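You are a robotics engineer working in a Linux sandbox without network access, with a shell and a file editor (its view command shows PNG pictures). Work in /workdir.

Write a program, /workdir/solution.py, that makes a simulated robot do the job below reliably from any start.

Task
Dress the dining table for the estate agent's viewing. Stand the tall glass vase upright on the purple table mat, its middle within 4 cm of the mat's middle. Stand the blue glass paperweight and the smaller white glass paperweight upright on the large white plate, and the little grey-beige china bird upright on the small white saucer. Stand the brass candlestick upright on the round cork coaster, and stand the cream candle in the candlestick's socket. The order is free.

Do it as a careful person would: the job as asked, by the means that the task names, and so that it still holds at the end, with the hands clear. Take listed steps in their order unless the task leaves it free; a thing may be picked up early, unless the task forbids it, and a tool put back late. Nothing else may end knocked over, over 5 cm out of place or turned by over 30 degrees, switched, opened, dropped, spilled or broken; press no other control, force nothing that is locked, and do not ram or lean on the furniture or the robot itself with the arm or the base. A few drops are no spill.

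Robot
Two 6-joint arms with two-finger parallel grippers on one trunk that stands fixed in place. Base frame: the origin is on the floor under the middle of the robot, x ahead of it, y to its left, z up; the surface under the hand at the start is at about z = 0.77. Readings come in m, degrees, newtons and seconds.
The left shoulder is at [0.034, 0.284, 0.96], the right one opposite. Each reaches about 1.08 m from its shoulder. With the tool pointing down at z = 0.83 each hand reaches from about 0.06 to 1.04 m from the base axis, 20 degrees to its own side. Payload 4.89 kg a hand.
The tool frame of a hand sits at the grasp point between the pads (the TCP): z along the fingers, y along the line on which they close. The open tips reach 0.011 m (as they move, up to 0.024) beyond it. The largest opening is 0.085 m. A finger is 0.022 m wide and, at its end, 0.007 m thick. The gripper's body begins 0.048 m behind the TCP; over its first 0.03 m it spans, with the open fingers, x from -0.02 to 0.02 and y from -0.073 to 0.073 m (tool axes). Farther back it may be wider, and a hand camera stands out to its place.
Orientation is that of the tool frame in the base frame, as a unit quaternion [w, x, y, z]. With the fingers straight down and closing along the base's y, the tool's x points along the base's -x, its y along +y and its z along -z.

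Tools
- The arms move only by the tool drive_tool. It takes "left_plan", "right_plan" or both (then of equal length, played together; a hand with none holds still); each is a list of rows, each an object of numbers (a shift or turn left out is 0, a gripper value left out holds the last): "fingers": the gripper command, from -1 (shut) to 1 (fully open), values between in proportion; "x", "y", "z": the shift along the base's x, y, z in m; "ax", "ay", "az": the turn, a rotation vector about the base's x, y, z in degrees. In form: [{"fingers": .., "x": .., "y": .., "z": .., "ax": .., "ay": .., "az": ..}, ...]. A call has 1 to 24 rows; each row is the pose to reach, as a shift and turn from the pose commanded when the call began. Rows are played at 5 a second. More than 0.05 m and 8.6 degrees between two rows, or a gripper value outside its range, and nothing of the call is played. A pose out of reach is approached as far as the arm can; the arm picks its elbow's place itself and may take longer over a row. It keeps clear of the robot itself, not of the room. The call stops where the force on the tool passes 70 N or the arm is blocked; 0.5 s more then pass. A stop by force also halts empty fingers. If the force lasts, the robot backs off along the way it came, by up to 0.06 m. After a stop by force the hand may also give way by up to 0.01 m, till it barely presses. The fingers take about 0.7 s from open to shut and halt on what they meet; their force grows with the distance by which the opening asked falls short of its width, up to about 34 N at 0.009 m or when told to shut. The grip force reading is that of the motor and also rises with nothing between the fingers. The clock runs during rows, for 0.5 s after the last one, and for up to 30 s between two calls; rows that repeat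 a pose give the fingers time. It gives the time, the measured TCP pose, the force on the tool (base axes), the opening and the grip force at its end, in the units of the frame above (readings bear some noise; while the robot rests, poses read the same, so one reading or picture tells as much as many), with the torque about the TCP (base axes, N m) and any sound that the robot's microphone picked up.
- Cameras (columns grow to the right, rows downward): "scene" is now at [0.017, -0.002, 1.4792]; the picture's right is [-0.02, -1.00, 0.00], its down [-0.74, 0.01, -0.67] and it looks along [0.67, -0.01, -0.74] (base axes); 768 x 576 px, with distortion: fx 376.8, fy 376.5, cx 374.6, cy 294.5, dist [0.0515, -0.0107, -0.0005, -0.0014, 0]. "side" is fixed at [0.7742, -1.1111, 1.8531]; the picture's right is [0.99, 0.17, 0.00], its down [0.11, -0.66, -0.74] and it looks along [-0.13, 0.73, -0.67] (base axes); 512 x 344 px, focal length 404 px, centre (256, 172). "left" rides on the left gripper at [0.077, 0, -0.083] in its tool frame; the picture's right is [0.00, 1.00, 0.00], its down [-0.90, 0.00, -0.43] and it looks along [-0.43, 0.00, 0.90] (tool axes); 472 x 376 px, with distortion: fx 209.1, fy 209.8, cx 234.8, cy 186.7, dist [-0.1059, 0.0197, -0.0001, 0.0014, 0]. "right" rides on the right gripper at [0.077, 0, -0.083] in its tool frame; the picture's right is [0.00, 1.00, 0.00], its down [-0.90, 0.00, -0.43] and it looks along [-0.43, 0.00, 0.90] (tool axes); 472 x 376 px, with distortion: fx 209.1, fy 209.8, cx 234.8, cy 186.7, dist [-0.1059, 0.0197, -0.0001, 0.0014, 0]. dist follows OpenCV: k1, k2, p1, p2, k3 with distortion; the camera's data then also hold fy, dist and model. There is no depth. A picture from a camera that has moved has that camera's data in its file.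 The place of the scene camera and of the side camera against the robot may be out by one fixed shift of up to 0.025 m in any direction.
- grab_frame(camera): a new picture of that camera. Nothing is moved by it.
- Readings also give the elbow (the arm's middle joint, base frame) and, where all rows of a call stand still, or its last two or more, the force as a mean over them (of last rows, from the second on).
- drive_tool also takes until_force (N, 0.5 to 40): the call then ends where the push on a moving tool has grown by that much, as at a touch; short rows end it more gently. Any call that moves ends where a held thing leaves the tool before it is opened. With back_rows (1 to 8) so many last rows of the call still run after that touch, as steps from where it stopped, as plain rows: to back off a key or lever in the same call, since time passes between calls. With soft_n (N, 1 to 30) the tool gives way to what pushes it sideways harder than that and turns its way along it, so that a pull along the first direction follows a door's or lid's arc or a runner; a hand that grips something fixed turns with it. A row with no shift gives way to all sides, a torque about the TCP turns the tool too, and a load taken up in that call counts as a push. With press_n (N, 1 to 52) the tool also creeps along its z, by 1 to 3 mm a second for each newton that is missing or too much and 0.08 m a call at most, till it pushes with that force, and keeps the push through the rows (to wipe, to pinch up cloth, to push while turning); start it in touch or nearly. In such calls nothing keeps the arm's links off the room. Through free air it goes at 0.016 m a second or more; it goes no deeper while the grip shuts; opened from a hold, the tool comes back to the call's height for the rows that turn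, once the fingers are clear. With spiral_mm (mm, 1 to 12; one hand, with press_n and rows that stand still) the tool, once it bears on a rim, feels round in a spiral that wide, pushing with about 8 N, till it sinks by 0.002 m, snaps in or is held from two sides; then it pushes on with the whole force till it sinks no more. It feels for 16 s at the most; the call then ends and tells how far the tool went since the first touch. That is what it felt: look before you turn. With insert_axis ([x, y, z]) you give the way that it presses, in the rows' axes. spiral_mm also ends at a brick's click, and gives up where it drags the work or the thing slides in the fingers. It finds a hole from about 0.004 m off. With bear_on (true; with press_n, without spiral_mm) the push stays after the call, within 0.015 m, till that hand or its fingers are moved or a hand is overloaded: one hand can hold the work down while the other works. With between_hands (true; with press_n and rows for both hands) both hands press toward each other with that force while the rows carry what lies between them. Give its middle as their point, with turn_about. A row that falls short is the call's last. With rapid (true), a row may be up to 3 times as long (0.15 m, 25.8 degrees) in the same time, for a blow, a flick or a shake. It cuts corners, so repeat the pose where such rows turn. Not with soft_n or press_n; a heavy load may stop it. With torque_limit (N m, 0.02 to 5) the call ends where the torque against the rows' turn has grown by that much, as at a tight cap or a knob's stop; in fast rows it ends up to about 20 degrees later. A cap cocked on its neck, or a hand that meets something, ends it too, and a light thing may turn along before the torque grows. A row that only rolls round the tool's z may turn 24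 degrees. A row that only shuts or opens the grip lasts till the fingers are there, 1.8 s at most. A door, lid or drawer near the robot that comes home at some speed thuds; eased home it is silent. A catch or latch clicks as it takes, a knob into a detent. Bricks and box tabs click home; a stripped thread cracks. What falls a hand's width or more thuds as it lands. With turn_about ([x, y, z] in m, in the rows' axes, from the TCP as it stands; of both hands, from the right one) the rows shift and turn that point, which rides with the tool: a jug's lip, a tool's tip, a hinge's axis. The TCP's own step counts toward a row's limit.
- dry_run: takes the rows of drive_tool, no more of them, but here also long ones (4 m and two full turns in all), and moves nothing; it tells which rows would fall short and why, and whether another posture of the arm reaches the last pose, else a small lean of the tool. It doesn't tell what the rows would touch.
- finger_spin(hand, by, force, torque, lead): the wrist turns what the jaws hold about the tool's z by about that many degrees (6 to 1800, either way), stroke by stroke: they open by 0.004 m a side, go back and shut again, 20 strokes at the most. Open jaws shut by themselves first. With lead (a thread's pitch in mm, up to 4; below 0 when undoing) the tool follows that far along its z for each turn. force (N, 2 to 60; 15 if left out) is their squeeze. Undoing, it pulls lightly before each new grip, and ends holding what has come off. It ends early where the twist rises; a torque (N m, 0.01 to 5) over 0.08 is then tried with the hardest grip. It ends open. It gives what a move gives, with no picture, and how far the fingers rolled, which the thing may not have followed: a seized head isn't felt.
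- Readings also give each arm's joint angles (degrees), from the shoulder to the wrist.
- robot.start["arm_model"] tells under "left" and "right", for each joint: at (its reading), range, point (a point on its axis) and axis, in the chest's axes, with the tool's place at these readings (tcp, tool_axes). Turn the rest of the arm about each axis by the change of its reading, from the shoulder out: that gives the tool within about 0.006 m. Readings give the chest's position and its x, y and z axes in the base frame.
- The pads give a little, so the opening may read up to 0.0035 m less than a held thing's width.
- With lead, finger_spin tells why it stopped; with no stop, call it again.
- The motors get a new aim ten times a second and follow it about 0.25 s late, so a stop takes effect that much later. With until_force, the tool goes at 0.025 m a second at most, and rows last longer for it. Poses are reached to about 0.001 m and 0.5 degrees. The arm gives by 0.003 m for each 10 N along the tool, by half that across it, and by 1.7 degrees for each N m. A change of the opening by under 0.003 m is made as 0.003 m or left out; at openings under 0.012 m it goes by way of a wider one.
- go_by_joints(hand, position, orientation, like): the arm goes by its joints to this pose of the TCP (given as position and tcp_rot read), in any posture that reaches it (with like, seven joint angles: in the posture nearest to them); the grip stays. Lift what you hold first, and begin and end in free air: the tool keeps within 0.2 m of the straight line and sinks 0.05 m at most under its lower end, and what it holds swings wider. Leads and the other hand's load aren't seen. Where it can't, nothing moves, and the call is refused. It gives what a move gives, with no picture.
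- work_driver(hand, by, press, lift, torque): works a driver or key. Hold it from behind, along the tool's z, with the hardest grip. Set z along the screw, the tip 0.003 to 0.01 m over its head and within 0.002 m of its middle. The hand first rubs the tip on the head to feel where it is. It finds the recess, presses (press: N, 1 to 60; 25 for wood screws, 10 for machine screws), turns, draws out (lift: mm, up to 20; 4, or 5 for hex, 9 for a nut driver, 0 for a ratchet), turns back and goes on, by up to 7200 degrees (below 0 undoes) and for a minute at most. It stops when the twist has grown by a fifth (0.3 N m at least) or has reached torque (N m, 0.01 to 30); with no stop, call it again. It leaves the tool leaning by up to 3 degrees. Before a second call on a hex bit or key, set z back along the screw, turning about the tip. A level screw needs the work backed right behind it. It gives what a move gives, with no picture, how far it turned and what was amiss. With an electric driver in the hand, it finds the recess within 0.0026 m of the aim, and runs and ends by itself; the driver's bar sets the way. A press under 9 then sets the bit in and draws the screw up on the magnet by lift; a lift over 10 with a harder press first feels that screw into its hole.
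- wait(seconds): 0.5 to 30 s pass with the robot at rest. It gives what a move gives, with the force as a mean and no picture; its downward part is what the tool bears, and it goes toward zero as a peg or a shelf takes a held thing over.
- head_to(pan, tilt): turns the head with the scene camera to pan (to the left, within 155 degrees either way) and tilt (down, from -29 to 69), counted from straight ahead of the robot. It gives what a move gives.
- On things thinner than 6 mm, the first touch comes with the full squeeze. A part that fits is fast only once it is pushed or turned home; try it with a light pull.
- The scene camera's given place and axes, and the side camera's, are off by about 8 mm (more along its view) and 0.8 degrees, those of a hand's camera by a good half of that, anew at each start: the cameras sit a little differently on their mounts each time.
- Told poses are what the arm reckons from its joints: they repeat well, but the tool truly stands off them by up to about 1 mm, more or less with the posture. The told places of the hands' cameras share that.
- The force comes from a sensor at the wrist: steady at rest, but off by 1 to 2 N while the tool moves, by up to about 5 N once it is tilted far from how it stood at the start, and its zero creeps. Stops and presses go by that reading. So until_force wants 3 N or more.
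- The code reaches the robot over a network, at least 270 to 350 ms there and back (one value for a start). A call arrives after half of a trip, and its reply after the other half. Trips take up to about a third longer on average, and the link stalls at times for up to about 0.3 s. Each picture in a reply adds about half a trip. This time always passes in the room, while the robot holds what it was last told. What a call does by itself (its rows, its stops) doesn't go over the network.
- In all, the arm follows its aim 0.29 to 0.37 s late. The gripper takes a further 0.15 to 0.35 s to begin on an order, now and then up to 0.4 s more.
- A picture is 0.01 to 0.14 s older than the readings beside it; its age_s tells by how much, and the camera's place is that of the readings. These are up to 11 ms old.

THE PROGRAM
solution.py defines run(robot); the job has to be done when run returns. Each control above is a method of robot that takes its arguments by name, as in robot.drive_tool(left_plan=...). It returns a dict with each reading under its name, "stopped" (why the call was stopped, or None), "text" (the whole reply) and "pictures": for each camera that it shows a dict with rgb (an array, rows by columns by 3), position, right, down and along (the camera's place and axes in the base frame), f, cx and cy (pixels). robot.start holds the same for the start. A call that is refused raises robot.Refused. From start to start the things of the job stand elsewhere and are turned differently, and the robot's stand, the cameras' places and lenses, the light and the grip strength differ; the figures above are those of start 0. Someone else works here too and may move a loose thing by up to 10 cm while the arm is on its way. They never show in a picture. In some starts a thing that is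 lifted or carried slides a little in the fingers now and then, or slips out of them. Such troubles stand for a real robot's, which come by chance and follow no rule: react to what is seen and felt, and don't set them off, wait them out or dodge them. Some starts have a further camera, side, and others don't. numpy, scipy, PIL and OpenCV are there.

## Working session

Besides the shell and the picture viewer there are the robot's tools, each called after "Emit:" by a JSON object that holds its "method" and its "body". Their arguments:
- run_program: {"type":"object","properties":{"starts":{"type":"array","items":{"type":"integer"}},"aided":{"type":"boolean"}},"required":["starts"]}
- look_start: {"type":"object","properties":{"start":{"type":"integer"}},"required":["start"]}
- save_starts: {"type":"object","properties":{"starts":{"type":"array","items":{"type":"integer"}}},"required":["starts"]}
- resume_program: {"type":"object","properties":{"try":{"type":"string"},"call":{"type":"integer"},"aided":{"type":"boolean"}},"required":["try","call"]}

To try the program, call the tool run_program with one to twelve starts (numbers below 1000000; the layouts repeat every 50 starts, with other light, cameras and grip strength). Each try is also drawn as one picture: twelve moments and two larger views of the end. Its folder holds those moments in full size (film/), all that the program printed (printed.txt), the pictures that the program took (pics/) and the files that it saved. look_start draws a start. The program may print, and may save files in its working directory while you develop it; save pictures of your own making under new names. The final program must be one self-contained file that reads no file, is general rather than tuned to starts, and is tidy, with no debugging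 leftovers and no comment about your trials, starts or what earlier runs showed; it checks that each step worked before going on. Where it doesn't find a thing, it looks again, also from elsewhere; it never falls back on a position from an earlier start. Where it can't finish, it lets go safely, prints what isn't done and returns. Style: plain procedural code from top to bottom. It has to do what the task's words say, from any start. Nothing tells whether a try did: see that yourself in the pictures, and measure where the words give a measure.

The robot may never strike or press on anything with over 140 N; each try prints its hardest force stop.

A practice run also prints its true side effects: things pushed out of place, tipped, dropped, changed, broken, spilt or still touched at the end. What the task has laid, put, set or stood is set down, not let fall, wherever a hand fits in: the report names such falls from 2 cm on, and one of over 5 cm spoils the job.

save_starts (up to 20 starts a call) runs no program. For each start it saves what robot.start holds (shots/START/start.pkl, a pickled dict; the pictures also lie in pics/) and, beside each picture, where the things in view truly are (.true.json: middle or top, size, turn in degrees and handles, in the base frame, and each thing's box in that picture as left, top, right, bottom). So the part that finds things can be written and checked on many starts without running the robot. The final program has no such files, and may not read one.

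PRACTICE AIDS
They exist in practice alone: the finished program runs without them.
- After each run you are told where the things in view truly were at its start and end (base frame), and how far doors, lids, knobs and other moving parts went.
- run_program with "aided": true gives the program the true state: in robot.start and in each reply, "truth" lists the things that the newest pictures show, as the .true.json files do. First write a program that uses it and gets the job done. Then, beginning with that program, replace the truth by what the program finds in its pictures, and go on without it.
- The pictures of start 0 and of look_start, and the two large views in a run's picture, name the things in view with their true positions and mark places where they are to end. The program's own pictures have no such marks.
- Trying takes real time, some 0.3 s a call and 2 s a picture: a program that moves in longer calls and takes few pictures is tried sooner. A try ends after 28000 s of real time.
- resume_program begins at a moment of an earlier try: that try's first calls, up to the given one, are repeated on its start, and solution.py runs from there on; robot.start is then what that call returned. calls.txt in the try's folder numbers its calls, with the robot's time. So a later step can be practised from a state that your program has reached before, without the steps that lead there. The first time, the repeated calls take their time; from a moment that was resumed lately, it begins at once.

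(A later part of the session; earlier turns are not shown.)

```bash
cd /workdir && cat src/c_vision.py src/d_find.py
```

```text
# ---------------------------------------------------------------- what the things look like

def ring(radius, z, count=60):
    angles = np.linspace(0, 2 * np.pi, count, endpoint=False)
    return np.stack([radius * np.cos(angles), radius * np.sin(angles), np.full(count, z)], 1)


def turned(*profile, count=60):
    """Points of a convex solid of revolution, from pairs of radius and height."""
    return np.concatenate([ring(radius, z, count) for radius, z in profile])


def oval(centre, radii, pitch=0.0):
    ball = turned(*[(np.sin(a), np.cos(a)) for a in np.linspace(0, np.pi, 17)], count=28)
    points = centre + (ball * radii) @ turn([0, 1, 0], -pitch).T
    return np.maximum(points, [-1, -1, 0])


def box(xs, ys, zs):
    return np.array(list(product(xs, ys, zs)))


# Each shape is a list of convex parts, in axes that have their origin in the middle of its foot.
SHAPES = {
    "vase": [ring(0.0585, VASE_HEIGHT - 0.001)],
    "mat": [box((-0.109, 0.109), (-0.146, 0.146), (0.005,))],
    "plate": [ring(0.135, 0.0245, 90)],
    "saucer": [ring(0.075, 0.0195)],
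    "coaster": [ring(0.0497, 0.005)],
    "blue": [oval([0, 0, 0.036], [0.0347] * 3)],
    "white": [oval([0, 0, 0.0195], [0.0297, 0.0297, 0.0265])],
    "bird": [turned((1, 0), (1, 0.006)) * [0.0285, 0.021, 1], oval([0.0015, 0, 0.021], [0.024, 0.0155, 0.018], 15),
             oval([0.0185, 0, 0.0425], [0.0105] * 3), oval([-0.0305, 0, 0.028], [0.0195, 0.007, 0.003], -24)],
    "stick": [turned((0.0455, 0.001), (0.014, 0.024)), turned((0.007, 0.045), (0.013, 0.08), count=24),
              turned((0.021, 0.106), (0.008, 0.097), count=36), turned((0.012, 0.107), (CUP_RADIUS, STICK_HEIGHT), count=36)],
    "candle": [turned((CANDLE_RADIUS, 0), (CANDLE_RADIUS, 0.179), (0.002, CANDLE_LENGTH), count=36)],
    "salt": [turned((0.016, 0), (0.017, 0.055), (0.016, 0.08), (0.008, 0.088), count=36)],
}

# Colours against the wood of the table, as (pale, green, bright): the middle, and the spread.
COLOURS = {
    "wood": ((0.0, -0.005, -0.05), (0.17, 0.03, 0.35)),
    "pale": ((0.48, 0.075, 0.3), (0.11, 0.045, 0.32)),
    "blue": ((0.80, 0.13, 0.0), (0.09, 0.04, 0.35)),
    "purple": ((0.68, -0.3, -0.25), (0.17, 0.11, 0.3)),
    "brass": ((-0.08, 0.21, 0.05), (0.25, 0.07, 0.5)),
    "cork": ((0.19, 0.09, 0.12), (0.06, 0.025, 0.14)),
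    "black": ((0.45, 0.04, -1.1), (0.25, 0.08, 0.33)),
}
# The colour that fills a thing, and the colour that its edge is told by.
LOOKS = {"vase": ("line", "line"), "mat": ("purple", "purple"), "plate": ("china", "china"), "saucer": ("china", "china"),
         "coaster": ("cork", "cork"), "blue": ("blue", "glossy"), "white": ("pale", "glossy"),
         "bird": ("pale", "glossy"), "stick": ("brass", "brass"), "candle": ("pale", "pale"), "salt": ("pale", "glossy")}
# How a thing's colour differs from the china that it stands on, as weights that give 1 at its edge.
TINTS = {"blue": (9, 0, 0), "white": (0, -50, 0), "bird": (-22, 0, 0)}


# ---------------------------------------------------------------- pictures

def project(view, points):
    """Pixel positions of points; those behind the camera or far aside land outside the picture."""
    local = (points - view["position"]) @ view["axes"]
    depth = np.maximum(local[..., 2], 1e-3)
    x, y = local[..., 0] / depth, local[..., 1] / depth
    k1, k2, p1, p2, k3 = view["dist"]
    rr = np.minimum(x * x + y * y, 3.0)
    gain = 1 + rr * (k1 + rr * (k2 + rr * k3))
    u = x * gain + 2 * p1 * x * y + p2 * (rr + 2 * x * x)
    v = y * gain + 2 * p2 * x * y + p1 * (rr + 2 * y * y)
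    return np.clip(np.stack([u, v], -1) * view["focal"] + view["centre"], -2000, 3000)


def read(image, pixels):
    """The image at a table of pixel positions, zero outside it."""
    return cv2.remap(image, pixels.astype(np.float32), None, cv2.INTER_LINEAR)


def table_grid(xs, ys, step):
    x, y = np.meshgrid(np.arange(*xs, step), np.arange(*ys, step), indexing="ij")
    return np.stack([x, y, np.full(x.shape, TABLE)], -1)


def develop(camera, picture):
    """Turn a picture into a view: the camera as calibrated, colours against the wood, and what the robot hides."""
    shift_by, turn_by = state["mounts"].get(camera, (np.zeros(3), np.eye(3)))
    axes = np.array([picture["right"], picture["down"], picture["along"]], float).T
    view = {"camera": camera, "position": picture["position"] + axes @ shift_by, "axes": axes @ turn_by,
            "focal": np.array([picture["f"], picture.get("fy", picture["f"])]),
            "centre": np.array([picture["cx"], picture["cy"]]), "dist": picture.get("dist", np.zeros(5))}
    logs = np.log(cv2.GaussianBlur(picture["rgb"].astype(np.float32), (0, 0), 0.6) + 6)
    colour = logs @ np.array([[-0.55, -0.83, 0], [-0.28, 1.38, 1], [0.83, -0.55, 0]], np.float32)
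    samples = read(colour, project(view, table_grid((0.45, 1.2), (-0.8, 0.8), 0.008))).reshape(-1, 3)
    wood = samples[(samples[:, 0] < -0.35) & (samples[:, 2] > 3.5)]
    if len(wood) > 300 or camera not in state["wood"]:
        state["wood"][camera] = np.median(wood, 0) if len(wood) else np.array([-0.57, -0.11, 4.7], np.float32)
    view["colour"] = colour - state["wood"][camera]
    view["bright"] = view["colour"][..., 2].copy()
    smooth = cv2.GaussianBlur(view["colour"], (0, 0), 0.7)
    odds = {name: np.exp(-0.5 * (((smooth - middle) / spread) ** 2).sum(2)) / np.prod(spread) ** 0.5
            for name, (middle, spread) in COLOURS.items()}
    total = sum(odds.values()) + 1e-5
    view["share"] = {name: (value / total).astype(np.float32) for name, value in odds.items()}
    view["share"]["china"] = view["share"]["pale"] + view["share"]["blue"]
    view["share"]["glossy"] = sum(view["share"][name] for name in ("china", "black", "cork"))
    view["seen"] = 1 - robot_mask(view).astype(np.float32)
    return view


def pad(hand, side):
    """Corners of a finger's pad in the tool's axes."""
    width = opening(hand)
    tip = tip_reach(width)
    return box((-0.011, 0.011), (side * width / 2, side * (width / 2 + 0.0075)), (tip - 0.037, tip))


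def paint(mask, view, points):
    ahead = points[unit(points - view["position"]) @ view["axes"][:, 2] > 0.2]
    if len(ahead):
        cv2.fillConvexPoly(mask, cv2.convexHull(project(view, ahead).round().astype(np.int32)), 1)


def robot_mask(view):
    mask = np.zeros(view["colour"].shape[:2], np.uint8)
    ball = turned(*[(np.sin(a), np.cos(a)) for a in np.linspace(0, np.pi, 7)], count=12)
    for hand in SIDE:
        p, rot = pose(hand)
        if hand == view["camera"]:
            dark = cv2.morphologyEx((view["share"]["black"] > 0.5).astype(np.uint8), cv2.MORPH_OPEN, np.ones((7, 7)))
            labels, _ = ndimage.label(dark)
            mask |= np.isin(labels, labels[-1][labels[-1] > 0])
            for side in (1, -1):
                paint(mask, view, p + pad(hand, side) @ rot.T)
            continue
        _, _, centres, radii = body(hand, p[None], rot[None], opening(hand))
        for centre, radius in zip(centres[0], radii):
            paint(mask, view, centre + (radius + 0.008) * ball)
    return cv2.dilate(mask, np.ones((5, 5)))


# ---------------------------------------------------------------- fitting shapes to a view

def outline(view, parts, count=80):
    """Points along the silhouette of convex parts, and its outward normals in the picture."""
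    hulls = []
    for points in parts:
        pixels = project(view, points).astype(np.float32)
        order = cv2.convexHull(pixels, returnPoints=False)[:, 0]
        order = np.r_[order, order[0]]
        along = np.r_[0, np.cumsum(np.linalg.norm(np.diff(pixels[order], axis=0), axis=1))]
        hulls.append((points[order], pixels[order], along))
    spacing = sum(along[-1] for _, _, along in hulls) / count + 1e-6
    found, normals = [], []
    for k, (points, _, along) in enumerate(hulls):
        marks = np.arange(0.5 * spacing, along[-1], spacing)[:, None] + np.array([0, -0.3, 0.3]) * spacing
        spots = np.stack([np.interp(marks % (along[-1] + 1e-9), along, c) for c in points.T], -1)
        pixels = project(view, spots)
        keep = np.ones(len(spots), bool)
        for _, other, _ in hulls[:k] + hulls[k + 1:]:
            edge, offset = np.diff(other, axis=0), pixels[:, :1] - other[:-1]
            inset = (edge[:, 0] * offset[..., 1] - edge[:, 1] * offset[..., 0]) / (np.linalg.norm(edge, axis=1) + 1e-9)
            keep &= inset.min(1) < -1
        found.append(spots[keep, 0])
        normals.append(unit(pixels[keep, 2] - pixels[keep, 1] + 1e-9)[:, ::-1] * [1, -1])
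    return np.concatenate(found), np.concatenate(normals)


def support(view, colour, points, normals, gaps):
    """How well the picture bears out each row of outline points, from 0 to 1; gaps are in pixels."""
    pixels = project(view, points)
    total = 0
    for gap in gaps:
        inner, outer = pixels - gap * normals, pixels + gap * normals
        if colour == "line":
            darker = np.minimum(read(view["bright"], inner), read(view["bright"], outer)) - read(view["bright"], pixels)
            total += np.clip(darker / min(0.4, 0.12 * (gap - 1.5)), 0, 1)
        else:
            total += np.maximum(read(view["share"][colour], inner) - read(view["share"][colour], outer), 0)
    seen = read(view["seen"], inner) * read(view["seen"], outer)
    return (total * seen).sum(1) / len(gaps) / np.maximum(seen.sum(1), 0.5 * len(normals) + 1e-6)


def climb(judge, start, steps, rounds):
    """Pattern search with shrinking steps; judge scores many rows of parameters at once."""
    moves = np.array(list(product(*[(0, -step, step) if step else (0,) for step in steps])))
    best = np.array(start, float)
    for scale in 0.6 ** np.arange(rounds):
        for _ in range(5):
            k = int(np.argmax(judge(best + scale * moves, scale)))
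            best = best + scale * moves[k]
            if k == 0:
                break
    return best


def placed(parts, place, yaw):
    return [place + points @ turn(UP, yaw).T for points in parts]


def pixel_size(view, point):
    return np.linalg.norm(point - view["position"]) / view["focal"][0]


def refine(view, parts, colour, place, yaw, step, yaw_step):
    """Settle a shape on the picture's edges: its place, its turn and its score."""
    size = pixel_size(view, place + parts[0].mean(0))
    finest = max(1.5, 0.002 / size)

    def judge(rows, scale):
        (x, y, heading_now), moved = rows[0], rows - rows[0]
        here = np.array([x, y, place[2]])
        points, normals = outline(view, placed(parts, here, heading_now), 140)
        swing = np.radians(moved[:, 2, None, None]) * np.cross(UP, points - here)
        gap = max(finest, 1.3 * scale * step / size)
        gaps = (0.004 / size + 1.5,) if colour == "line" else (0.4 * gap, gap, 1.6 * gap)
        return support(view, colour, points + swing + (moved * [1, 1, 0])[:, None], normals, gaps)

    x, y, yaw = climb(judge, (*place[:2], yaw), (0.7 * step, 0.7 * step, 0.7 * yaw_step), 7)
    place = np.array([x, y, place[2]])
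    points, normals = outline(view, placed(parts, place, yaw), 140)
    gap = 0.004 / size + 1.5 if colour == "line" else 1.4 * finest
    return place, yaw, float(support(view, colour, points[None], normals, (gap,))[0])


def silhouette(view, parts):
    mask = np.zeros(view["seen"].shape, np.uint8)
    for points in parts:
        paint(mask, view, points)
    return mask


def filled(view, parts, colour):
    """The share of a shape's silhouette that has this colour."""
    inside = (silhouette(view, parts) > 0) & (view["seen"] > 0)
    return float(view["share"][colour][inside].sum() / (inside.sum() + 1))


def search(view, parts, looks, places, step, yaws=(0,), keep=4):
    """The best fits of a shape over the given places and turns, the best first."""
    fill, edge = looks
    middle = max(parts, key=lambda points: np.ptp(points, axis=0).prod()).mean(0) * UP
    likely = np.ones_like(view["seen"]) if fill == "line" else np.maximum(view["share"][fill], view["seen"] == 0)
    places = places[read(cv2.dilate(likely, np.ones((7, 7))), project(view, places + middle)[None])[0] > 0.3]
    if not len(places):
        return []
    cells = np.floor(places[:, :2] / (0.25 * np.linalg.norm(places.mean(0) - view["position"]))) @ [1000, 1]
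    rough = []
    for label in np.unique(cells):
        group = places[cells == label]
        anchor = group.mean(0)
        size = pixel_size(view, anchor + middle)
        gap = 0.004 / size + 1.5 if edge == "line" else 0.7 * step / size + 1
        for yaw in yaws:
            points, normals = outline(view, placed(parts, anchor, yaw), 48)
            if len(points):
                scores = support(view, edge, points + (group - anchor)[:, None], normals, (gap,))
                rough += [(scores[k], group[k], yaw) for k in np.argsort(-scores)[:3]]
    peaks, fits = [], []
    for _, place, yaw in sorted(rough, key=lambda fit: -fit[0]):
        if len(peaks) < keep and all(flat(place - p) > 0.03 or abs((yaw - y + 180) % 360 - 180) > 60 for p, y in peaks):
            peaks.append((place, yaw))
    for peak in peaks:
        place, yaw, score = refine(view, parts, edge, *peak, step, yaws[1] - yaws[0] if len(yaws) > 1 else 0)
        if fill != "line":
            score *= min(1, filled(view, placed(parts, place, yaw), fill) / 0.6)
        fits.append((score, place, yaw))
    return sorted(fits, key=lambda fit: -fit[0])


def calibrate_hand(hand, pictures):
    """Find where the hand's camera really sits, from the open fingertips in its pictures, the newest last."""
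    state["mounts"].pop(hand, None)
    view = develop(hand, pictures[-1])
    view["seen"][:] = 1
    red = np.max([picture["rgb"][..., 0] for picture in pictures], 0)
    view["share"]["finger"] = np.clip(1 - red.astype(np.float32) / 170, 0, 1)
    p, rot = pose(hand)
    points, normals = outline(view, [p + pad(hand, side) @ rot.T for side in (1, -1)], 300)
    _, y, z = ((points - p) @ rot).T
    from_tip = tip_reach(opening(hand)) - z
    free = (from_tip < 0.011) | ((np.abs(y) < opening(hand) / 2 + 0.001) & (from_tip < 0.033))
    local, normals = (points[free] - view["position"]) @ view["axes"], normals[free]

    def judge(rows, scale):
        moved = local - rows[:, None, :3]
        moved -= np.radians(rows[:, 3, None, None]) * np.cross(UP, moved)
        gap = max(1.0, 4 * scale)
        return support(view, "finger", view["position"] + moved @ view["axes"].T, normals, (0.4 * gap, gap, 1.6 * gap))

    span = np.arange(-0.018, 0.0181, 0.002)
    rows = np.array(list(product(span, span, 2 * span[4:-4], (0,))))
    best = climb(judge, rows[np.argmax(judge(rows, 1))], (0.0015, 0.0015, 0.002, 0.5), 7)
    state["mounts"][hand] = best[:3], turn(UP, best[3])
    return float(judge(best[None], 0.6)[0])


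# ---------------------------------------------------------------- finding the things

# In the order in which they are sought: the least score that counts as a find, and the step between the turns tried.
SOUGHT = {"plate": (0.45, 0), "saucer": (0.5, 0), "blue": (0.4, 0), "stick": (0.45, 0), "coaster": (0.45, 0),
          "vase": (0.28, 0), "mat": (0.4, 6), "candle": (0.55, 6), "bird": (0.35, 30), "salt": (0.5, 0),
          "white": (0.42, 0)}
LEAST_CANDLE_SCORE = 0.2
TABLE_MIDDLE = np.array([0.8, 0.0, TABLE])


def take_picture(camera):
    return state["robot"].grab_frame(camera=camera)["pictures"][camera]


def look(camera):
    return develop(camera, take_picture(camera))


def parts_of(name, thing):
    return [thing["foot"] + points @ thing["rot"].T for points in SHAPES[name]]


def middle_of(name, thing):
    return thing["foot"] + (CANDLE_LENGTH / 2 if name == "candle" else 0) * thing["rot"][:, 2]


def isolate(view, name):
    """A copy of the view in which the other things are blanked out and bare china counts as background."""
    others = {**state["things"], **{held["name"]: held_thing(hand) for hand, held in state["held"].items()}}
    others.pop(name, None)
    seen, share = view["seen"].copy(), dict(view["share"])
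    if name == "candle":
        seen *= silhouette(view, [table_grid((state["edge"] + 0.02, 1.3), (-0.9, 0.9), 0.03).reshape(-1, 3)])
    for other in sorted(others, key=lambda other: other in SUPPORTS):
        parts = parts_of(other, others[other])
        if other == "vase":
            seen *= 1 - 0.55 * silhouette(view, [np.concatenate(
                [parts[0] - depth * UP for depth in np.linspace(0, VASE_HEIGHT, 12)])])
            continue
        mask = cv2.dilate(silhouette(view, parts), np.ones((5, 5))) > 0
        if other not in SUPPORTS or name in SUPPORTS:
            seen[mask] = 0
            continue
        china = mask & (view["share"]["china"] > 0.5) & (seen > 0)
        if other in RIMS and name in TINTS and china.sum() > 50:
            tint = cv2.GaussianBlur(view["colour"], (0, 0), 1.0) - np.median(view["colour"][china], 0)
            unlike = 0.5 + 0.5 * np.tanh(2 * (tint @ np.array(TINTS[name], np.float32) - 1))
            for colour in set(LOOKS[name]):
                share[colour] = np.where(mask, view["share"]["glossy"] * unlike, share[colour])
    return {**view, "seen": seen, "share": share}


def in_sight(view, name, thing):
    """The share of the thing's outline that this view would show."""
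    points, _ = outline(view, parts_of(name, thing))
    return float(read(view["seen"], project(view, points)[None]).mean()) if len(points) else 0.0


def candidates(view, name, centre, reach, near_yaws=()):
    """Poses within reach of a centre, and near one of the turns if any are given, in which the thing fits the view."""
    step = 0.004 if name == "vase" else 0.007
    places = table_grid(*[(c - reach, c + reach + step / 2) for c in centre[:2]], step).reshape(-1, 3)
    places = places[(places[:, 0] > state["edge"] - 0.02) & (places[:, 0] < 1.25) & (np.abs(places[:, 1]) < 0.85)]
    for other, radius in SUPPORTS.items():
        if other in state["things"] and name not in SUPPORTS:
            places[np.linalg.norm(places - state["things"][other]["foot"], axis=1) < radius, 2] = SEAT
    rest, offset = np.eye(3), np.zeros(3)
    if name == "candle":
        rest, offset = turn([0, 1, 0], 90), np.array([-CANDLE_LENGTH / 2, 0, CANDLE_RADIUS])
    yaw_step = SOUGHT[name][1]
    yaws = np.arange(0, 180 if name == "mat" else 360, yaw_step or 360)
    if near_yaws and yaw_step:
        yaws = [yaw + k * yaw_step for yaw in near_yaws for k in (-1, 0, 1)]
    parts = [offset + points @ rest.T for points in SHAPES[name]]
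    fits = []
    for batch in np.array_split(places, len(places) // 30000 + 1) if len(places) else ():
        fits += search(view, parts, LOOKS[name], batch, step, yaws, keep=4 if reach > 0.05 else 3)
    return [{"foot": place + turn(UP, yaw) @ offset, "rot": turn(UP, yaw) @ rest, "yaw": yaw, "score": score}
            for score, place, yaw in sorted(fits, key=lambda fit: -fit[0])]


def weigh(views, name, guess):
    """Check a guess in all the views that would show it: their common fit and mean score, or None if none does."""
    fits, weights = [], []
    for view in views:
        shown = in_sight(view, name, guess)
        if shown > 0.3:
            yaws = (guess["yaw"], guess["yaw"] + 180) if name == "bird" else (guess["yaw"],)
            found = candidates(view, name, middle_of(name, guess), 0.02, yaws)
            fits.append(found[0] if found else {**guess, "score": 0.0})
            weights.append(shown / pixel_size(view, middle_of(name, guess)))
    if not fits:
        return None
    scores, feet = (np.array([fit[key] for fit in fits]) for key in ("score", "foot"))
    trust = (scores * weights) ** 2 + 1e-9
    best = fits[int(np.argmax(trust))]
    foot = np.average(feet, 0, trust * (np.linalg.norm(feet - best["foot"], axis=1) < 0.015))
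    return {**best, "foot": foot, "score": float(np.average(scores, weights=weights))}


def find(views, name, centre=TABLE_MIDDLE, reach=0.85):
    """Seek a thing around a centre, or on the whole table: its pose, or None."""
    views = [isolate(view, name) for view in views]
    guesses = [fit for view in views for fit in candidates(view, name, centre, reach)[:3]]
    if len(views) > 1:
        guesses = [weigh(views, name, guess) for guess in guesses if guess["score"] > 0.7 * SOUGHT[name][0]]
    best = max((guess for guess in guesses if guess), key=lambda guess: guess["score"], default=None)
    return best if best and best["score"] > SOUGHT[name][0] else None


def follow(views, name, reach=0.13):
    """Bring a known thing's pose up to date, also if it has been moved; returns how far its foot is from before."""
    old = state["things"][name]
    new = weigh([isolate(view, name) for view in views], name, old)
    if new is None or new["score"] < 1.4 * SOUGHT[name][0]:
        wider = find(views, name, middle_of(name, old), reach)
        if wider and (new is None or wider["score"] > new["score"] + 0.05):
            new = wider
    if new is None or new["score"] < 0.8 * SOUGHT[name][0]:
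        raise Trouble(f"the {name} is not to be seen where it was")
    state["things"][name] = new
    return flat(new["foot"] - old["foot"])


def table_edge(view):
    """Where the table's near edge is; its front face shows as 3 cm more of wood."""
    grid = table_grid((0.3, 0.7), (-0.4, 0.4), 0.005)
    pixels = project(view, grid)
    seen = read(view["seen"], pixels)
    wood = (read(view["share"]["wood"], pixels) * seen).sum(1) / (seen.sum(1) + 1)
    return float(grid[np.argmax(wood > 0.5), 0, 0]) + 0.03


def calibrate_scene(scene, hand_views):
    """Find where the head camera really sits, from the things that the hands' cameras see as well."""
    pixels, points = [], []
    for name in ("plate", "saucer", "blue", "stick", "coaster", "vase"):
        rough = find([scene], name)
        exact = rough and find(hand_views, name, rough["foot"], 0.09)
        if exact:
            pixels.append(project(scene, np.concatenate(parts_of(name, rough)).mean(0)))
            points.append(np.concatenate(parts_of(name, exact)).mean(0))

    def misfit(mount):
        moved = {**scene, "position": scene["position"] + scene["axes"] @ mount[:3],
                 "axes": scene["axes"] @ turn(mount[3:], 1)}
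        return np.r_[(project(moved, np.array(points)) - pixels).ravel(), mount[:3] / 0.02, mount[3:]]

    if points:
        mount = least_squares(misfit, np.zeros(6), loss="soft_l1", x_scale=[0.02] * 3 + [1] * 3).x
        state["mounts"]["scene"] = mount[:3], turn(mount[3:], 1)


def cork_shows(view):
    """Whether the coaster's edge shows round the candlestick's foot."""
    stick = state["things"]["stick"]
    brass = cv2.dilate(silhouette(view, parts_of("stick", stick)), np.ones((3, 3)))
    around = silhouette(view, [stick["foot"] + ring(0.058, 0)]) > brass
    return view["share"]["cork"][around].mean() > 0.006


def find_socket(view):
    """The middle of the socket's mouth as this view shows it."""
    follow([view], "stick")
    view = isolate(view, "stick")
    view["share"]["hole"] = np.clip(1 - np.exp(view["bright"]), 0, 1)
    top = state["things"]["stick"]["foot"] + STICK_HEIGHT * UP
    top, _, score = refine(view, [ring(SOCKET_RADIUS, 0)], "hole", top, 0, 0.003, 0)
    if score < 0.15:
        raise Trouble("the socket is not to be seen")
    return top


def fit_candle(view, candle):
    """Settle an upright candle on a view: its height, and its place and lean across the view."""
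    ahead = unit(at_height(candle["foot"] - view["position"], 0))
    shifts = np.array([UP, np.cross(UP, ahead)])

    def posed(row):
        return {**candle, "foot": candle["foot"] + row[:2] @ shifts, "rot": turn(ahead, row[2]) @ candle["rot"]}

    def judge(rows, scale):
        here, moved = posed(rows[0]), (rows - rows[0])[:, None]
        points, normals = outline(view, parts_of("candle", here), 240)
        points = points + moved[..., :2] @ shifts + np.cross(np.radians(moved[..., 2:]) * ahead, points - here["foot"])
        gap = max(1.5, 0.007 * scale / pixel_size(view, candle["foot"]))
        return support(view, "china", points, normals, (0.4 * gap, gap, 1.6 * gap))

    best = climb(judge, np.zeros(3), (0.004, 0.003, 1.5), 9)
    return {**posed(best), "score": float(judge(best[None], 0)[0])}


def take_stock(views):
    """Confirm the things that are known, and seek the rest all over the table."""
    things = state["things"]
    for name in [name for name in SOUGHT if name in things]:
        if name == "candle" and not lying(things[name]):
            if max(fit_candle(view, things[name])["score"] for view in views) < LEAST_CANDLE_SCORE:
                del things[name]
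            continue
        fit = weigh([isolate(view, name) for view in views], name, things[name])
        if fit and fit["score"] < SOUGHT[name][0]:
            del things[name]
        elif fit and flat(fit["foot"] - things[name]["foot"]) > 0.015:
            things[name] = fit
    for name in SOUGHT:
        fit = name not in things and find(views, name)
        if fit:
            things[name] = fit
```

```bash
cd /workdir && head -c 29000 src/e_job.py
```

```text
# ---------------------------------------------------------------- looking over the table

# Places of the left hand (mirrored for the right) with the turn and the tilt of the tool, from which the table is seen.
LOOKOUTS = [((0.50, 0.36, 1.2), -10, 12), ((0.64, 0.2, 1.24), 15, 5), ((0.66, 0.56, 1.16), -45, 15)]


def lookout_poses(lookout):
    (x, y, z), yaw, tilt = lookout
    return {hand: (np.array([x, y * side, z]), aim(yaw * side, tilt)) for hand, side in SIDE.items()}


def get_ready():
    """Raise the hands over everything, and calibrate the cameras."""
    command("head_to", pan=0, tilt=45)
    raised = {hand: (at_height(pose(hand)[0], 1.21), pose(hand)[1]) for hand in SIDE}
    pictures = {hand: [] for hand in SIDE}
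    for poses in (raised, {hand: park_pose(hand) for hand in SIDE}, lookout_poses(LOOKOUTS[0])):
        go_both(poses, width=FULL_OPENING)
        for hand in SIDE:
            pictures[hand].append(take_picture(hand))
    for hand in SIDE:
        calibrate_hand(hand, pictures[hand])
    scene = take_picture("scene")
    state["edge"] = table_edge(develop("scene", scene)) - 0.03
    calibrate_scene(develop("scene", scene), [develop(hand, pictures[hand][-1]) for hand in SIDE])
    state["edge"] = table_edge(develop("scene", scene))


def survey():
    """Look over the whole table, and from further places for as long as something is missing."""
    for lookout in LOOKOUTS:
        for hand, goal in sorted(lookout_poses(lookout).items(), key=lambda item: pose(item[0])[0][2]):
            if np.linalg.norm(pose(hand)[0] - goal[0]) > 0.01:
                travel(hand, *goal, width=FULL_OPENING)
        take_stock([look(camera) for camera in ("scene", *SIDE)])
        if all(name in state["things"] for pair in JOBS.items() for name in pair):
            return


def glance(cameras, name):
    """Bring a thing's place up to date where these cameras show it; returns how far it has moved."""
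    views = [look(camera) for camera in cameras]
    shown = max(in_sight(isolate(view, name), name, state["things"][name]) for view in views)
    try:
        return follow(views, name)
    except Trouble:
        if shown > 0.6:
            raise
        return 0.0


# ---------------------------------------------------------------- where the things belong

# What is stood on what, in the order of work, and how far from the middle it may end.
JOBS = {"vase": "mat", "blue": "plate", "white": "plate", "bird": "saucer", "stick": "coaster", "candle": "stick"}
LEEWAY = {"vase": 0.03, "blue": 0.058, "white": 0.06, "bird": 0.022, "stick": 0.018, "candle": 0.012}


def in_place(name):
    thing, under = state["things"].get(name), state["things"].get(JOBS[name])
    return bool(thing and under) and not lying(thing) and flat(thing["foot"] - under["foot"]) < LEEWAY[name]


def goal_of(name):
    """Where the thing's foot is to go; the paperweights share the plate's well."""
    middle = state["things"][JOBS[name]]["foot"]
    if name == "candle":
        return middle + STICK_HEIGHT * UP
    middle = at_height(middle, SEAT)
    if JOBS[name] != "plate":
        return middle
    fellow = "white" if name == "blue" else "blue"
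    if not in_place(fellow):
        return middle + (0.04 if name == "blue" else -0.045) * unit(at_height(middle - arm_base("right"), 0))
    away = at_height(middle - state["things"][fellow]["foot"], 0)
    return middle + np.clip(0.085 - flat(away), 0.03, 0.055) * unit(away + 1e-9)


# ---------------------------------------------------------------- taking and setting down with one hand

def spheres(points, radius):
    return np.c_[points, np.full(len(points), radius)]


# The hand that is preferred, the TCP's height over the foot, the opening on the way in, the width that is held,
# the height of carrying, and spheres that cover the thing (the candlestick also as low as it may slide).
GRIPS = {
    "blue": {"hand": "right", "height": 0.030, "open": 0.085, "width": 0.0755, "lift": 0.04,
             "cover": spheres([(0, 0, 0.036)], 0.038)},
    "white": {"hand": "right", "height": 0.024, "open": 0.078, "width": 0.0595, "lift": 0.04,
              "cover": spheres([(0, 0, 0.028)], 0.03)},
    "bird": {"hand": "left", "height": 0.033, "open": 0.06, "width": 0.031, "lift": 0.04,
             "cover": np.r_[spheres([(0.006, 0, 0.023), (-0.006, 0, 0.023)], 0.025), spheres([(-0.037, 0, 0.03)], 0.014)]},
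    "stick": {"hand": "left", "height": 0.134, "open": 0.06, "width": 0.0275, "lift": 0.04,
              "cover": np.r_[spheres(ring(0.034, -0.004, 10), 0.012), spheres([(0, 0, 0.04), (0, 0, 0.1)], 0.03)]},
    "candle": {"hand": "left", "height": 0.094, "open": 0.04, "width": 0.0208, "lift": 0.03,
               "cover": spheres(np.linspace(0.01, 0.19, 10)[:, None] * UP, 0.012)},
}


def grasp_point(name):
    thing = state["things"][name]
    point = thing["foot"] + GRIPS[name]["height"] * thing["rot"][:, 2]
    return point + 0.0163 * UP if lying(thing) else point


def grasp_turns(name, stays_lying):
    """The ways of pointing the tool at a thing: turn, tilt, and how awkward that is."""
    yaw = state["things"][name]["yaw"]
    if name == "candle" and not stays_lying:
        return [(yaw + skew, -45, abs(skew) / 4) for skew in range(-12, 13, 2)]
    if name in ("candle", "bird"):
        return [(yaw + flip + skew, tilt, abs(skew) / 10 + abs(tilt) / 20)
                for flip, skew, tilt in product((0, 180), (-10, 0, 10), range(-30, 31, 10))]
    return [(yaw, tilt, tilt / 20) for yaw, tilt in product(range(-90, 91, 10), range(0, 41, 10))]


def plan_grasp(name, hand, goals):
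    """The best tool axes for taking a thing and for leaving it in one of the goal poses, or None."""
    thing, grip, p = state["things"][name], GRIPS[name], grasp_point(name)
    moves = np.array([goal["rot"] @ thing["rot"].T for goal in goals])
    places = np.array([goal["foot"] for goal in goals]) + moves @ (p - thing["foot"])
    way = unit(at_height(places[0] - p, 0) + 1e-9)
    best, best_cost = None, np.inf
    for yaw, tilt, awkward in grasp_turns(name, lying(goals[0])):
        rot = aim(yaw, tilt)
        slack, roll, free = clearance(hand, p + np.linspace(0, 0.09, 4)[:, None] * UP, np.array([rot] * 4),
                                      grip["open"], skip=(name,))
        if slack.min() < 0 or free.min() < 0.002:
            continue
        rots = moves @ rot
        there = np.array([clearance(hand, spots, rots, grip["open"], skip=(name,))
                          for spots in (places, places + 0.04 * UP, places - 0.08 * rots[:, :, 2])])
        slack_there, roll_there, free_there = there[:, 0].min(0), there[0, 1], there[:, 2].min(0)
        cost = awkward + 0.5 * abs(rot[:, 1] @ way) + (abs(roll[0]) + np.abs(roll_there)) / 120
        cost += 200 * (max(0, 0.025 - free.min()) + np.maximum(0, 0.025 - free_there))
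        cost += np.maximum(0, 8 - np.minimum(slack_there, slack.min())) / 4
        if name == "candle" and not lying(goals[0]):
            cost += np.abs(bearing(rots[:, :, 2].T) + 35 * SIDE[hand]) / 10
        else:
            cost += np.degrees(Rotation.from_matrix(moves).magnitude()) / 120
        cost[(slack_there < 0) | (free_there < 0.002)] = np.inf
        k = int(np.argmin(cost))
        if cost[k] < best_cost:
            best, best_cost = (rot, rots[k], goals[k]), cost[k]
    return best


def upright_goals(name):
    return [{"foot": goal_of(name), "rot": turn(UP, yaw)} for yaw in range(0, 360, 10)]


def choose_grasp(name, goals):
    """Plan with the preferred hand, else with the other; the idle hand is parked."""
    for hand in (GRIPS[name]["hand"], opposite(GRIPS[name]["hand"])):
        park(opposite(hand))
        plan = plan_grasp(name, hand, goals)
        if plan:
            return hand, *plan
    raise Trouble(f"no way of taking the {name}")


def close_in(name, hand, rot):
    """Bring the open hand down round a thing, looking at each stage; False if the thing is no longer as planned for."""
    planned = state["things"][name]
    travel(hand, grasp_point(name) + 0.09 * UP, rot, width=GRIPS[name]["open"])
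    for height, leeway in ((0.045, 0.02), (0.0, 0.006)):
        before = grasp_point(name)
        follow([look(hand)], name)
        moved = grasp_point(name) - before
        turned_by = abs((state["things"][name]["yaw"] - planned["yaw"] + 90) % 180 - 90)
        if flat(moved) > 0.02 or abs(moved @ rot[:, 1]) > leeway or turned_by > (4 if name == "candle" else 12):
            return False
        if go(hand, grasp_point(name) + height * UP, rot, step=0.005, until_force=5):
            return False
    return filled(isolate(look(hand), name), parts_of(name, state["things"][name]), LOOKS[name][0]) > 0.15


def take(name, goals):
    """Take hold of a thing and lift it: the hand, the tool axes to leave it with, and the goal chosen."""
    grip = GRIPS[name]
    for _ in range(5):
        hand, rot, rot_to, goal = choose_grasp(name, goals())
        if close_in(name, hand, rot):
            break
        rise(hand, grasp_point(name)[2] + 0.09)
        if name == "candle":
            inspect_candle()
    else:
        raise Trouble(f"the {name} does not stay where it is seen")
    set_jaws([hand], grip["width"] - 0.011)
    if abs(opening(hand) - grip["width"]) > 0.005:
        set_jaws([hand], grip["open"])
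        raise Trouble(f"the fingers did not close on the {name}")
    (p, rot), thing = pose(hand), state["things"].pop(name)
    foot, axes = rot.T @ (thing["foot"] - p) * [1, 0, 1], rot.T @ thing["rot"]
    if lying(thing):
        axes = Rotation.align_vectors([axes[:, 2] * [1, 0, 1]], [axes[:, 2]])[0].as_matrix() @ axes
    state["held"][hand] = {"name": name, "foot": foot, "rot": axes, "width": opening(hand), "origin": (p, rot),
                           "spheres": np.c_[foot + grip["cover"][:, :3] @ axes.T, grip["cover"][:, 3]]}
    shift([hand], grip["lift"] * UP, 0.008)
    check_hold(hand)
    return hand, rot_to, goal


def holding(hand):
    return opening(hand) > state["held"][hand]["width"] - 0.005


def check_hold(hand):
    if not holding(hand):
        raise Trouble(f"the {state['held'][hand]['name']} has slipped out of the fingers")


def place_for(hand, foot, rot):
    """Where the TCP has to be, with these axes, to bring the held thing's foot to a place."""
    return foot - rot @ state["held"][hand]["foot"]


def carry(hand, place, rot):
    travel(hand, place, rot, margin=0.012, step=0.02)
    check_hold(hand)


def release(hand):
    """Open the hand, and note where the thing is left."""
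    thing, name = held_thing(hand), state["held"].pop(hand)["name"]
    yaw = bearing(thing["rot"][:, 2 if lying(thing) else 0])
    state["things"][name] = {**thing, "yaw": yaw}
    set_jaws([hand], GRIPS[name]["open"])


def set_down(hand, place, rot):
    """Lower what the hand holds till it is borne, let go of it and draw back."""
    name = state["held"][hand]["name"]
    touched = go(hand, place + 0.012 * UP, rot, step=0.004, until_force=4)
    check_hold(hand)
    if not touched or pose(hand)[0][2] > place[2] + 0.016:
        touched = go(hand, place - 0.012 * UP, rot, step=0.0015, until_force=3)
        check_hold(hand)
    if not touched or pose(hand)[0][2] > place[2] + 0.02:
        raise Trouble(f"the {name} does not come to stand at the right height")
    release(hand)
    go(hand, pose(hand)[0] - 0.08 * rot[:, 2], step=0.02)


def rise(hand, z):
    if pose(hand)[0][2] < z - 0.005:
        go(hand, at_height(pose(hand)[0], z), step=0.015)


def stand(name):
    """Stand a paperweight, the bird or the candlestick in its place."""
    hand, rot, _ = take(name, lambda: upright_goals(name))
    above = (GRIPS[name]["lift"] - (SEAT - TABLE)) * UP
    glance(["scene"], JOBS[name])
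    for _ in range(3):
        carry(hand, place_for(hand, goal_of(name), rot) + above, rot)
        if glance([hand, "scene"], JOBS[name]) < 0.01:
            break
    if go(hand, place_for(hand, goal_of(name), rot) + above, rot, step=0.01):
        raise Trouble(f"the {name} was held up over the {JOBS[name]}")
    set_down(hand, place_for(hand, goal_of(name), rot), rot)
    view = look(hand)
    follow([view], name)
    if name == "stick" and not cork_shows(view):
        del state["things"]["coaster"]
        raise Trouble("no coaster shows under the candlestick")


# ---------------------------------------------------------------- the candle

def inspect_candle():
    """Look at the lying candle from straight above, to tell its flat foot from its pointed end."""
    for _ in range(3):
        candle = state["things"]["candle"]
        middle, rot = middle_of("candle", candle), aim((candle["yaw"] + 90) % 180 - 90, -15)
        hand = "left" if middle[1] > -0.1 else "right"
        park(opposite(hand))
        travel(hand, middle + 0.26 * UP - rot @ CAMERA_IN_HAND, rot, width=FULL_OPENING)
        view = look(hand)
        follow([view], "candle")
        candle = state["things"]["candle"]
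        if flat(middle_of("candle", candle) - middle) < 0.03:
            break
    both_ways = (candle["yaw"], candle["yaw"] + 180)
    state["things"]["candle"] = candidates(isolate(view, "candle"), "candle", middle_of("candle", candle), 0.02, both_ways)[0]


def turn_candle_round():
    """Lay the candle on a free spot with its wick toward the robot, from where it can be stood up."""
    obstacles = np.r_[cylinders(skip=("candle",)),
                      [(*state["things"][name]["foot"][:2], radius + 0.03, SEAT)
                       for name, radius in SUPPORTS.items() if name in state["things"]]]
    goals = []
    for x, y in product(state["edge"] + np.array([0.21, 0.25, 0.3]), np.arange(0.1, 0.65, 0.03)):
        line = np.array([x, y]) - np.linspace(0, CANDLE_LENGTH, 9)[:, None] * [1, 0]
        room = (np.linalg.norm(line[:, None] - obstacles[:, :2], axis=2) - obstacles[:, 2]).min()
        goals.append((room, {"foot": np.array([x, y, TABLE + CANDLE_RADIUS]), "rot": turn(UP, 180) @ turn([0, 1, 0], 90)}))
    goals = [goal for room, goal in sorted(goals, key=lambda item: -item[0])[:8] if room > 0.03]
    if not goals:
        raise Trouble("no free spot for the candle")
    hand, rot, goal = take("candle", lambda: goals)
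    carry(hand, place_for(hand, goal["foot"], rot) + 0.03 * UP, rot)
    set_down(hand, place_for(hand, goal["foot"], rot), rot)


def note_candle(hand, candle):
    p, rot = pose(hand)
    state["held"][hand].update(foot=rot.T @ (candle["foot"] - p), rot=rot.T @ candle["rot"])


def upright_axes(hand, rot):
    """The tool axes nearest to these in which the held candle is upright."""
    return Rotation.align_vectors([UP], [rot @ state["held"][hand]["rot"][:, 2]])[0].as_matrix() @ rot


def line_up(hand):
    """Hold the candle upright over the socket, by sight; returns where the socket is."""
    for _ in range(4):
        view = look(hand)
        top, candle = find_socket(view), fit_candle(view, held_thing(hand))
        if candle["score"] < LEAST_CANDLE_SCORE:
            raise Trouble("the candle is not to be seen in the hand")
        note_candle(hand, candle)
        if np.linalg.norm(candle["foot"] - top - SIGHT_GAP * UP) < 0.005 and candle["rot"][2, 2] > np.cos(np.radians(1.5)):
            break
        rot = upright_axes(hand, pose(hand)[1])
        go(hand, place_for(hand, top + SIGHT_GAP * UP, rot), rot, step=0.008)
        check_hold(hand)
    return top


def try_socket(hand, top):
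    """Lower the candle's foot onto a point at the socket's mouth; returns how deep it has sunk."""
    for _ in range(5):
        miss = top + 0.005 * UP - held_thing(hand)["foot"]
        if flat(miss) < 0.0004 and miss[2] > -0.003:
            break
        if shift([hand], miss, 0.004, until_force=4):
            break
    shift([hand], -0.034 * UP, 0.0015, until_force=4)
    check_hold(hand)
    candle = held_thing(hand)
    depth = top[2] - candle["foot"][2]
    if depth < INSERTED:
        # The foot rests on the rim, so its height is known, and with that how far along the line of sight it is.
        p, rot = pose(hand)
        sight = candle["foot"] - p - rot @ CAMERA_IN_HAND
        note_candle(hand, {**candle, "foot": candle["foot"] + np.clip(depth, -0.012, 0.004) * sight / sight[2]})
    return depth


def check_stick():
    if "coaster" in state["things"] and not in_place("stick"):
        raise Trouble("the candlestick has to be stood on the coaster first")


def stand_candle():
    check_stick()
    inspect_candle()
    park("right")
    if not plan_grasp("candle", "left", upright_goals("candle")):
        turn_candle_round()
        inspect_candle()
    hand, rot, _ = take("candle", lambda: upright_goals("candle"))
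    glance(["scene"], "stick")
    rot = upright_axes(hand, rot)
    carry(hand, place_for(hand, goal_of("candle") + SIGHT_GAP * UP, rot), rot)
    for k in range(20):
        top = line_up(hand)
        check_stick()
        depth = try_socket(hand, top + 0.0005 * np.sqrt(max(0, k - 1)) * heading(137.5 * k))
        if depth > INSERTED:
            break
        shift([hand], (max(depth, 0) + SIGHT_GAP) * UP, 0.006)
    else:
        raise Trouble("the candle does not go into the socket")
    push = min(25.0, 0.8 * state["now"][hand + "_gripper_force"])
    command("drive_tool", **{hand + "_plan": [{"z": 0.0}] * 12}, press_n=push, insert_axis=[0, 0, -1])
    release(hand)
    go(hand, pose(hand)[0] - 0.08 * pose(hand)[1][:, 2], step=0.015)
    candle = fit_candle(look(hand), state["things"]["candle"])
    if candle["score"] < LEAST_CANDLE_SCORE or candle["rot"][2, 2] < np.cos(np.radians(8)):
        raise Trouble("the candle does not stand upright in the socket")


# ---------------------------------------------------------------- the vase

def rim_pinch(foot, tilt, above=0.0):
    """Poses of both hands that pinch the vase's rim from either side."""
    return {hand: (foot + 0.0565 * heading(82 * side) + (VASE_HEIGHT - 0.009 + above) * UP, aim(-14 * side, tilt))
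            for hand, side in SIDE.items()}


def plan_vase():
    """The tilt of the hands that reaches the mat, and the rim's way there; the foot hangs a little ahead of the rim."""
    start, mat = state["things"]["vase"]["foot"], at_height(state["things"]["mat"]["foot"], SEAT)
    for tilt, short in ((43, 0.007), (46, 0.007), (46, 0.015), (49, 0.015), (52, 0.015), (52, 0.025), (56, 0.03)):
        goal = mat - [short, 0, 0]
        if all(posture(hand, p[None], rot[None])[0][0] > 0 for hand, (p, rot) in rim_pinch(goal, tilt, 0.015).items()):
            break
    obstacles = cylinders(skip=("vase",))
    across = np.cross(UP, unit(at_height(goal - start, 0) + 1e-9))
    shares = np.linspace(0, 1, max(2, int(flat(goal - start) / 0.045) + 1) + 1)[1:]
    best, best_room = None, 0.004
    for aside in (0, 0.02, -0.02, 0.04, -0.04, 0.07, -0.07, 0.1, -0.1):
        way = start + shares[:, None] * (goal - start) + aside * np.sin(np.pi * shares)[:, None] * across
        room = np.linalg.norm(way[:, None, :2] - obstacles[:, :2], axis=2) - obstacles[:, 2] - VASE_RADIUS
        if min(room.min(), 0.025) > best_room + 0.002:
            best, best_room = way, min(room.min(), 0.025)
    if best is None:
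        raise Trouble("no clear way for the vase")
    return tilt, best


def watch_vase():
    """Bring both hands' cameras above the vase and look where it stands."""
    foot = state["things"]["vase"]["foot"]
    goals = {hand: (at_height(foot, 1.21) + 0.14 * heading(180 - 45 * side), aim(-35 * side, 25))
             for hand, side in SIDE.items()}
    if go_both(goals, width=FULL_OPENING):
        raise Trouble("the hands were held up on their way to the vase")
    follow([look(hand) for hand in SIDE], "vase")


def level_vase(unloaded):
    """Raise the hand that bears less of the vase till both bear alike; False if one is losing its hold."""
    for _ in range(5):
        if min(map(opening, SIDE)) < 0.006:
            return False
        borne = {hand: unloaded[hand] - force(hand)[2] for hand in SIDE}
        light, heavy = sorted(SIDE, key=borne.get)
        if borne[heavy] - borne[light] < 7:
            return True
        shift([light], 0.004 * UP, 0.001)
    return False


def move_vase():
    for hand in SIDE:
        rise(hand, 1.18)
    watch_vase()
    glance(["scene", *SIDE], "mat")
    for _ in range(4):
        tilt, way = plan_vase()
        go_both(rim_pinch(state["things"]["vase"]["foot"], tilt, 0.06), width=0.03)
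        if follow([look(hand) for hand in SIDE], "vase") < 0.006:
            break
    else:
        raise Trouble("the vase does not stay where it is seen")
    vase = state["things"]["vase"]
    try:
        if go_both(rim_pinch(vase["foot"], tilt), step=0.005, until_force=5):
            raise Trouble("the fingers met the vase's rim")
        unloaded = {hand: force(hand)[2] for hand in SIDE}
        set_jaws(SIDE, 0)
        if not all(0.005 < opening(hand) < 0.016 for hand in SIDE):
            raise Trouble("the fingers did not close on the vase's rim")
        shift(SIDE, 0.028 * UP, 0.004)
        for stop in way:
            if not level_vase(unloaded):
                break
            before = pose("left")[0]
            held_up = shift(SIDE, at_height(stop - vase["foot"], 0), 0.008)
            vase["foot"] = vase["foot"] + at_height(pose("left")[0] - before, 0)
            if held_up:
                break
        else:
            level_vase(unloaded)
        for _ in range(2):
            shift(SIDE, -0.045 * UP, 0.002, until_force=9)
    finally:
        set_jaws(SIDE, 0.03)
        shift(SIDE, np.array([-0.03, 0, 0.06]), 0.012)
    watch_vase()
    glance(["scene", *SIDE], "mat")
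    go_both(lookout_poses(LOOKOUTS[0]))


# ---------------------------------------------------------------- the job

def let_go(hand):
    """Put back what the hand still holds, open it and lift it clear."""
    if hand in state["held"] and holding(hand):
        place, rot = state["held"][hand]["origin"]
        try:
            shift([hand], 0.02 * UP, 0.008)
            park(opposite(hand))
            carry(hand, place + 0.035 * UP, rot)
            set_down(hand, place, rot)
        except Trouble:
            if holding(hand):
                go(hand, at_height(pose(hand)[0], place[2] - 0.01), step=0.004, until_force=4)
    if hand in state["held"]:
        name = state["held"][hand]["name"]
        release(hand)
        rise(hand, pose(hand)[0][2] + 0.09)
        del state["things"][name]
    rise(hand, TABLE + 0.25)


def attempt(step, *arguments):
    """Run a step; says what went wrong and returns False if it did not work."""
    try:
        step(*arguments)
        return True
    except (Trouble, state["robot"].Refused) as trouble:
        print("Trouble:", trouble)
        return False


def do_job(name):
    for needed in (name, JOBS[name]):
        if needed not in state["things"]:
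            raise Trouble(f"the {needed} has not been found")
    if name == "vase":
        move_vase()
    elif name == "candle":
        stand_candle()
    else:
        stand(name)


def run(robot):
    state.update(robot=robot, now=dict(robot.start), things={}, held={}, mounts={}, wood={})
    get_ready()
    attempt(survey)
    tries = dict.fromkeys(JOBS, 0)
    while todo := [name for name in JOBS if not in_place(name) and tries[name] < 6]:
        name = min(todo, key=lambda name: tries[name] // 3)
        tries[name] += 1
        if not attempt(do_job, name):
            for hand in SIDE:
                attempt(let_go, hand)
            attempt(survey)
        elif all(map(in_place, JOBS)):
            attempt(survey)
    for hand in SIDE:
        attempt(park, hand)
    for name in JOBS:
        if not in_place(name):
            print(f"Not done: the {name} does not stand on the {JOBS[name]}.")
```

```bash
cd /workdir && tail -c +29001 src/e_job.py; cat build.sh; cat src/z_dev.py
```

```text
#!/bin/bash
cd /workdir/src; cat a_head.py b_arm.py c_vision.py d_find.py e_job.py > ../final.py
if [ "$1" = final ]; then cp ../final.py ../solution.py; else cat ../final.py z_dev.py > ../solution.py; fi
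python3 -m py_compile ../solution.py && wc -l ../final.py


# ---- development logging
import pickle, time, functools, traceback
LOG=[]; STACK=[]
def trace(*a):
    with open('trace.txt','a') as f: print(*a,file=f)
NAMES={'vase':'vase','mat':'mat','plate':'plate','bird':'bird','saucer':'saucer','candlestick':'stick','coaster':'coaster','candle':'candle','shaker':'salt'}
def truth_of(r):
    T={}
    for t in r.get('truth',[]):
        n=t['name']
        n=('blue' if t['size'][0]>0.07 else 'white') if n=='glass paperweight' else NAMES.get(n.split()[-1])
        if n: T[n]=t
    return T
def take_picture(cam):
    import copy
    r=state['robot'].grab_frame(camera=cam)
    LOG.append(dict(tag='/'.join(STACK),cam=cam,pic=r['pictures'][cam],truth=truth_of(r),now={k:v for k,v in state['now'].items() if k not in('pictures','text','truth','arm_model')},
        state=copy.deepcopy({k:state[k] for k in('things','held','mounts','wood','edge') if k in state})))
    trace('   pic',len(LOG)-1,cam)
    return r['pictures'][cam]
_command=command; _last={}
def command(name,**a):
    r=_command(name,**a)
    if r['stopped'] and 'as much as was asked' not in r['stopped']: print('STOP',r['time_s'],'/'.join(STACK),r['stopped'][:70])
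    n=state['now']; hs=[h for h in SIDE if h+'_plan' in a]; ch=[]
    for k,t in truth_of(r).items():
        if k in _last and (np.linalg.norm(np.array(t['centre'])-_last[k]['centre'])>0.0015 or t['tilt']!=_last[k]['tilt']): ch.append(f"{k}{t['centre']} y{t['yaw']:.0f} t{t['tilt']} f{t['foot_top_z'][0]}")
        _last[k]=t
    trace(f"{n['time_s']:.1f}",*[f"{h[0]}{len(a[h+'_plan'])} {np.round(pose(h)[0],4).tolist()} F{n[h+'_contact_force']} w{opening(h)}" for h in hs],(r['stopped'] or '')[11:60],*ch)
    return r
def brief(x):
    if isinstance(x,np.ndarray): return str(np.round(x,4).tolist()) if x.size<4 else '.'
    if isinstance(x,dict): return f"<{brief(x['foot'])} y{x.get('yaw',0):.0f} s{x.get('score',0):.2f} ax{brief(x['rot'][:,2])}>" if 'foot' in x else '.'
    if isinstance(x,(list,tuple)): return '('+','.join(brief(y) for y in x[:4])+')'
    if isinstance(x,float): return f'{x:.4f}'
    return str(x) if not callable(x) else '.'
def watched(f,push):
    def g(*a,**k):
        if push: STACK.append(f.__name__+(':'+a[0] if a and isinstance(a[0],str) and a[0] not in SIDE else '')); trace('>>','/'.join(STACK))
        try:
            r=f(*a,**k)
            if not push or r is not None: trace('   =',f.__name__,*[x for x in a if isinstance(x,str)],brief(r),brief(state['things'][a[1]]) if f.__name__=='follow' else '')
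            if f.__name__=='take_stock': trace(*[f"   {n} {brief(t)}\n" for n,t in state['things'].items()])
            if f.__name__=='try_socket': print(f'poke {r*1000:.1f}',end=' ')
            if f.__name__=='close_in' and not r: print('replan',a[0],end=' ')
            return r
        except Trouble as e: trace('   !',f.__name__,e); raise
        finally:
            if push: STACK.pop()
    return g
for _n in 'get_ready survey do_job close_in set_down inspect_candle turn_candle_round line_up try_socket watch_vase let_go glance'.split(): globals()[_n]=watched(globals()[_n],True)
for _n in 'cork_shows follow calibrate_hand find_socket fit_candle take_stock level_vase'.split(): globals()[_n]=watched(globals()[_n],False)
_note=note_candle
def note_candle(hand,c):
    _note(hand,c); trace('   in hand',brief(state['held'][hand]['foot']),brief(state['held'][hand]['rot'][:,2]))
_shift=shift
def shift(hands,by,step,**o):
    a=held_thing(hands[0])['foot'] if STACK and STACK[-1]=='try_socket' else None
    r=_shift(hands,by,step,**o)
    if a is not None: trace('   foot',brief(a),brief(held_thing(hands[0])['foot']))
    return r
_run=run
def run(robot):
    t0=time.time()
    try: _run(robot)
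    except Exception: traceback.print_exc(file=__import__('sys').stdout)
    finally: pickle.dump(LOG,open('log.pkl','wb'))
    print('real',round(time.time()-t0),'robot',state['now']['time_s'])
```

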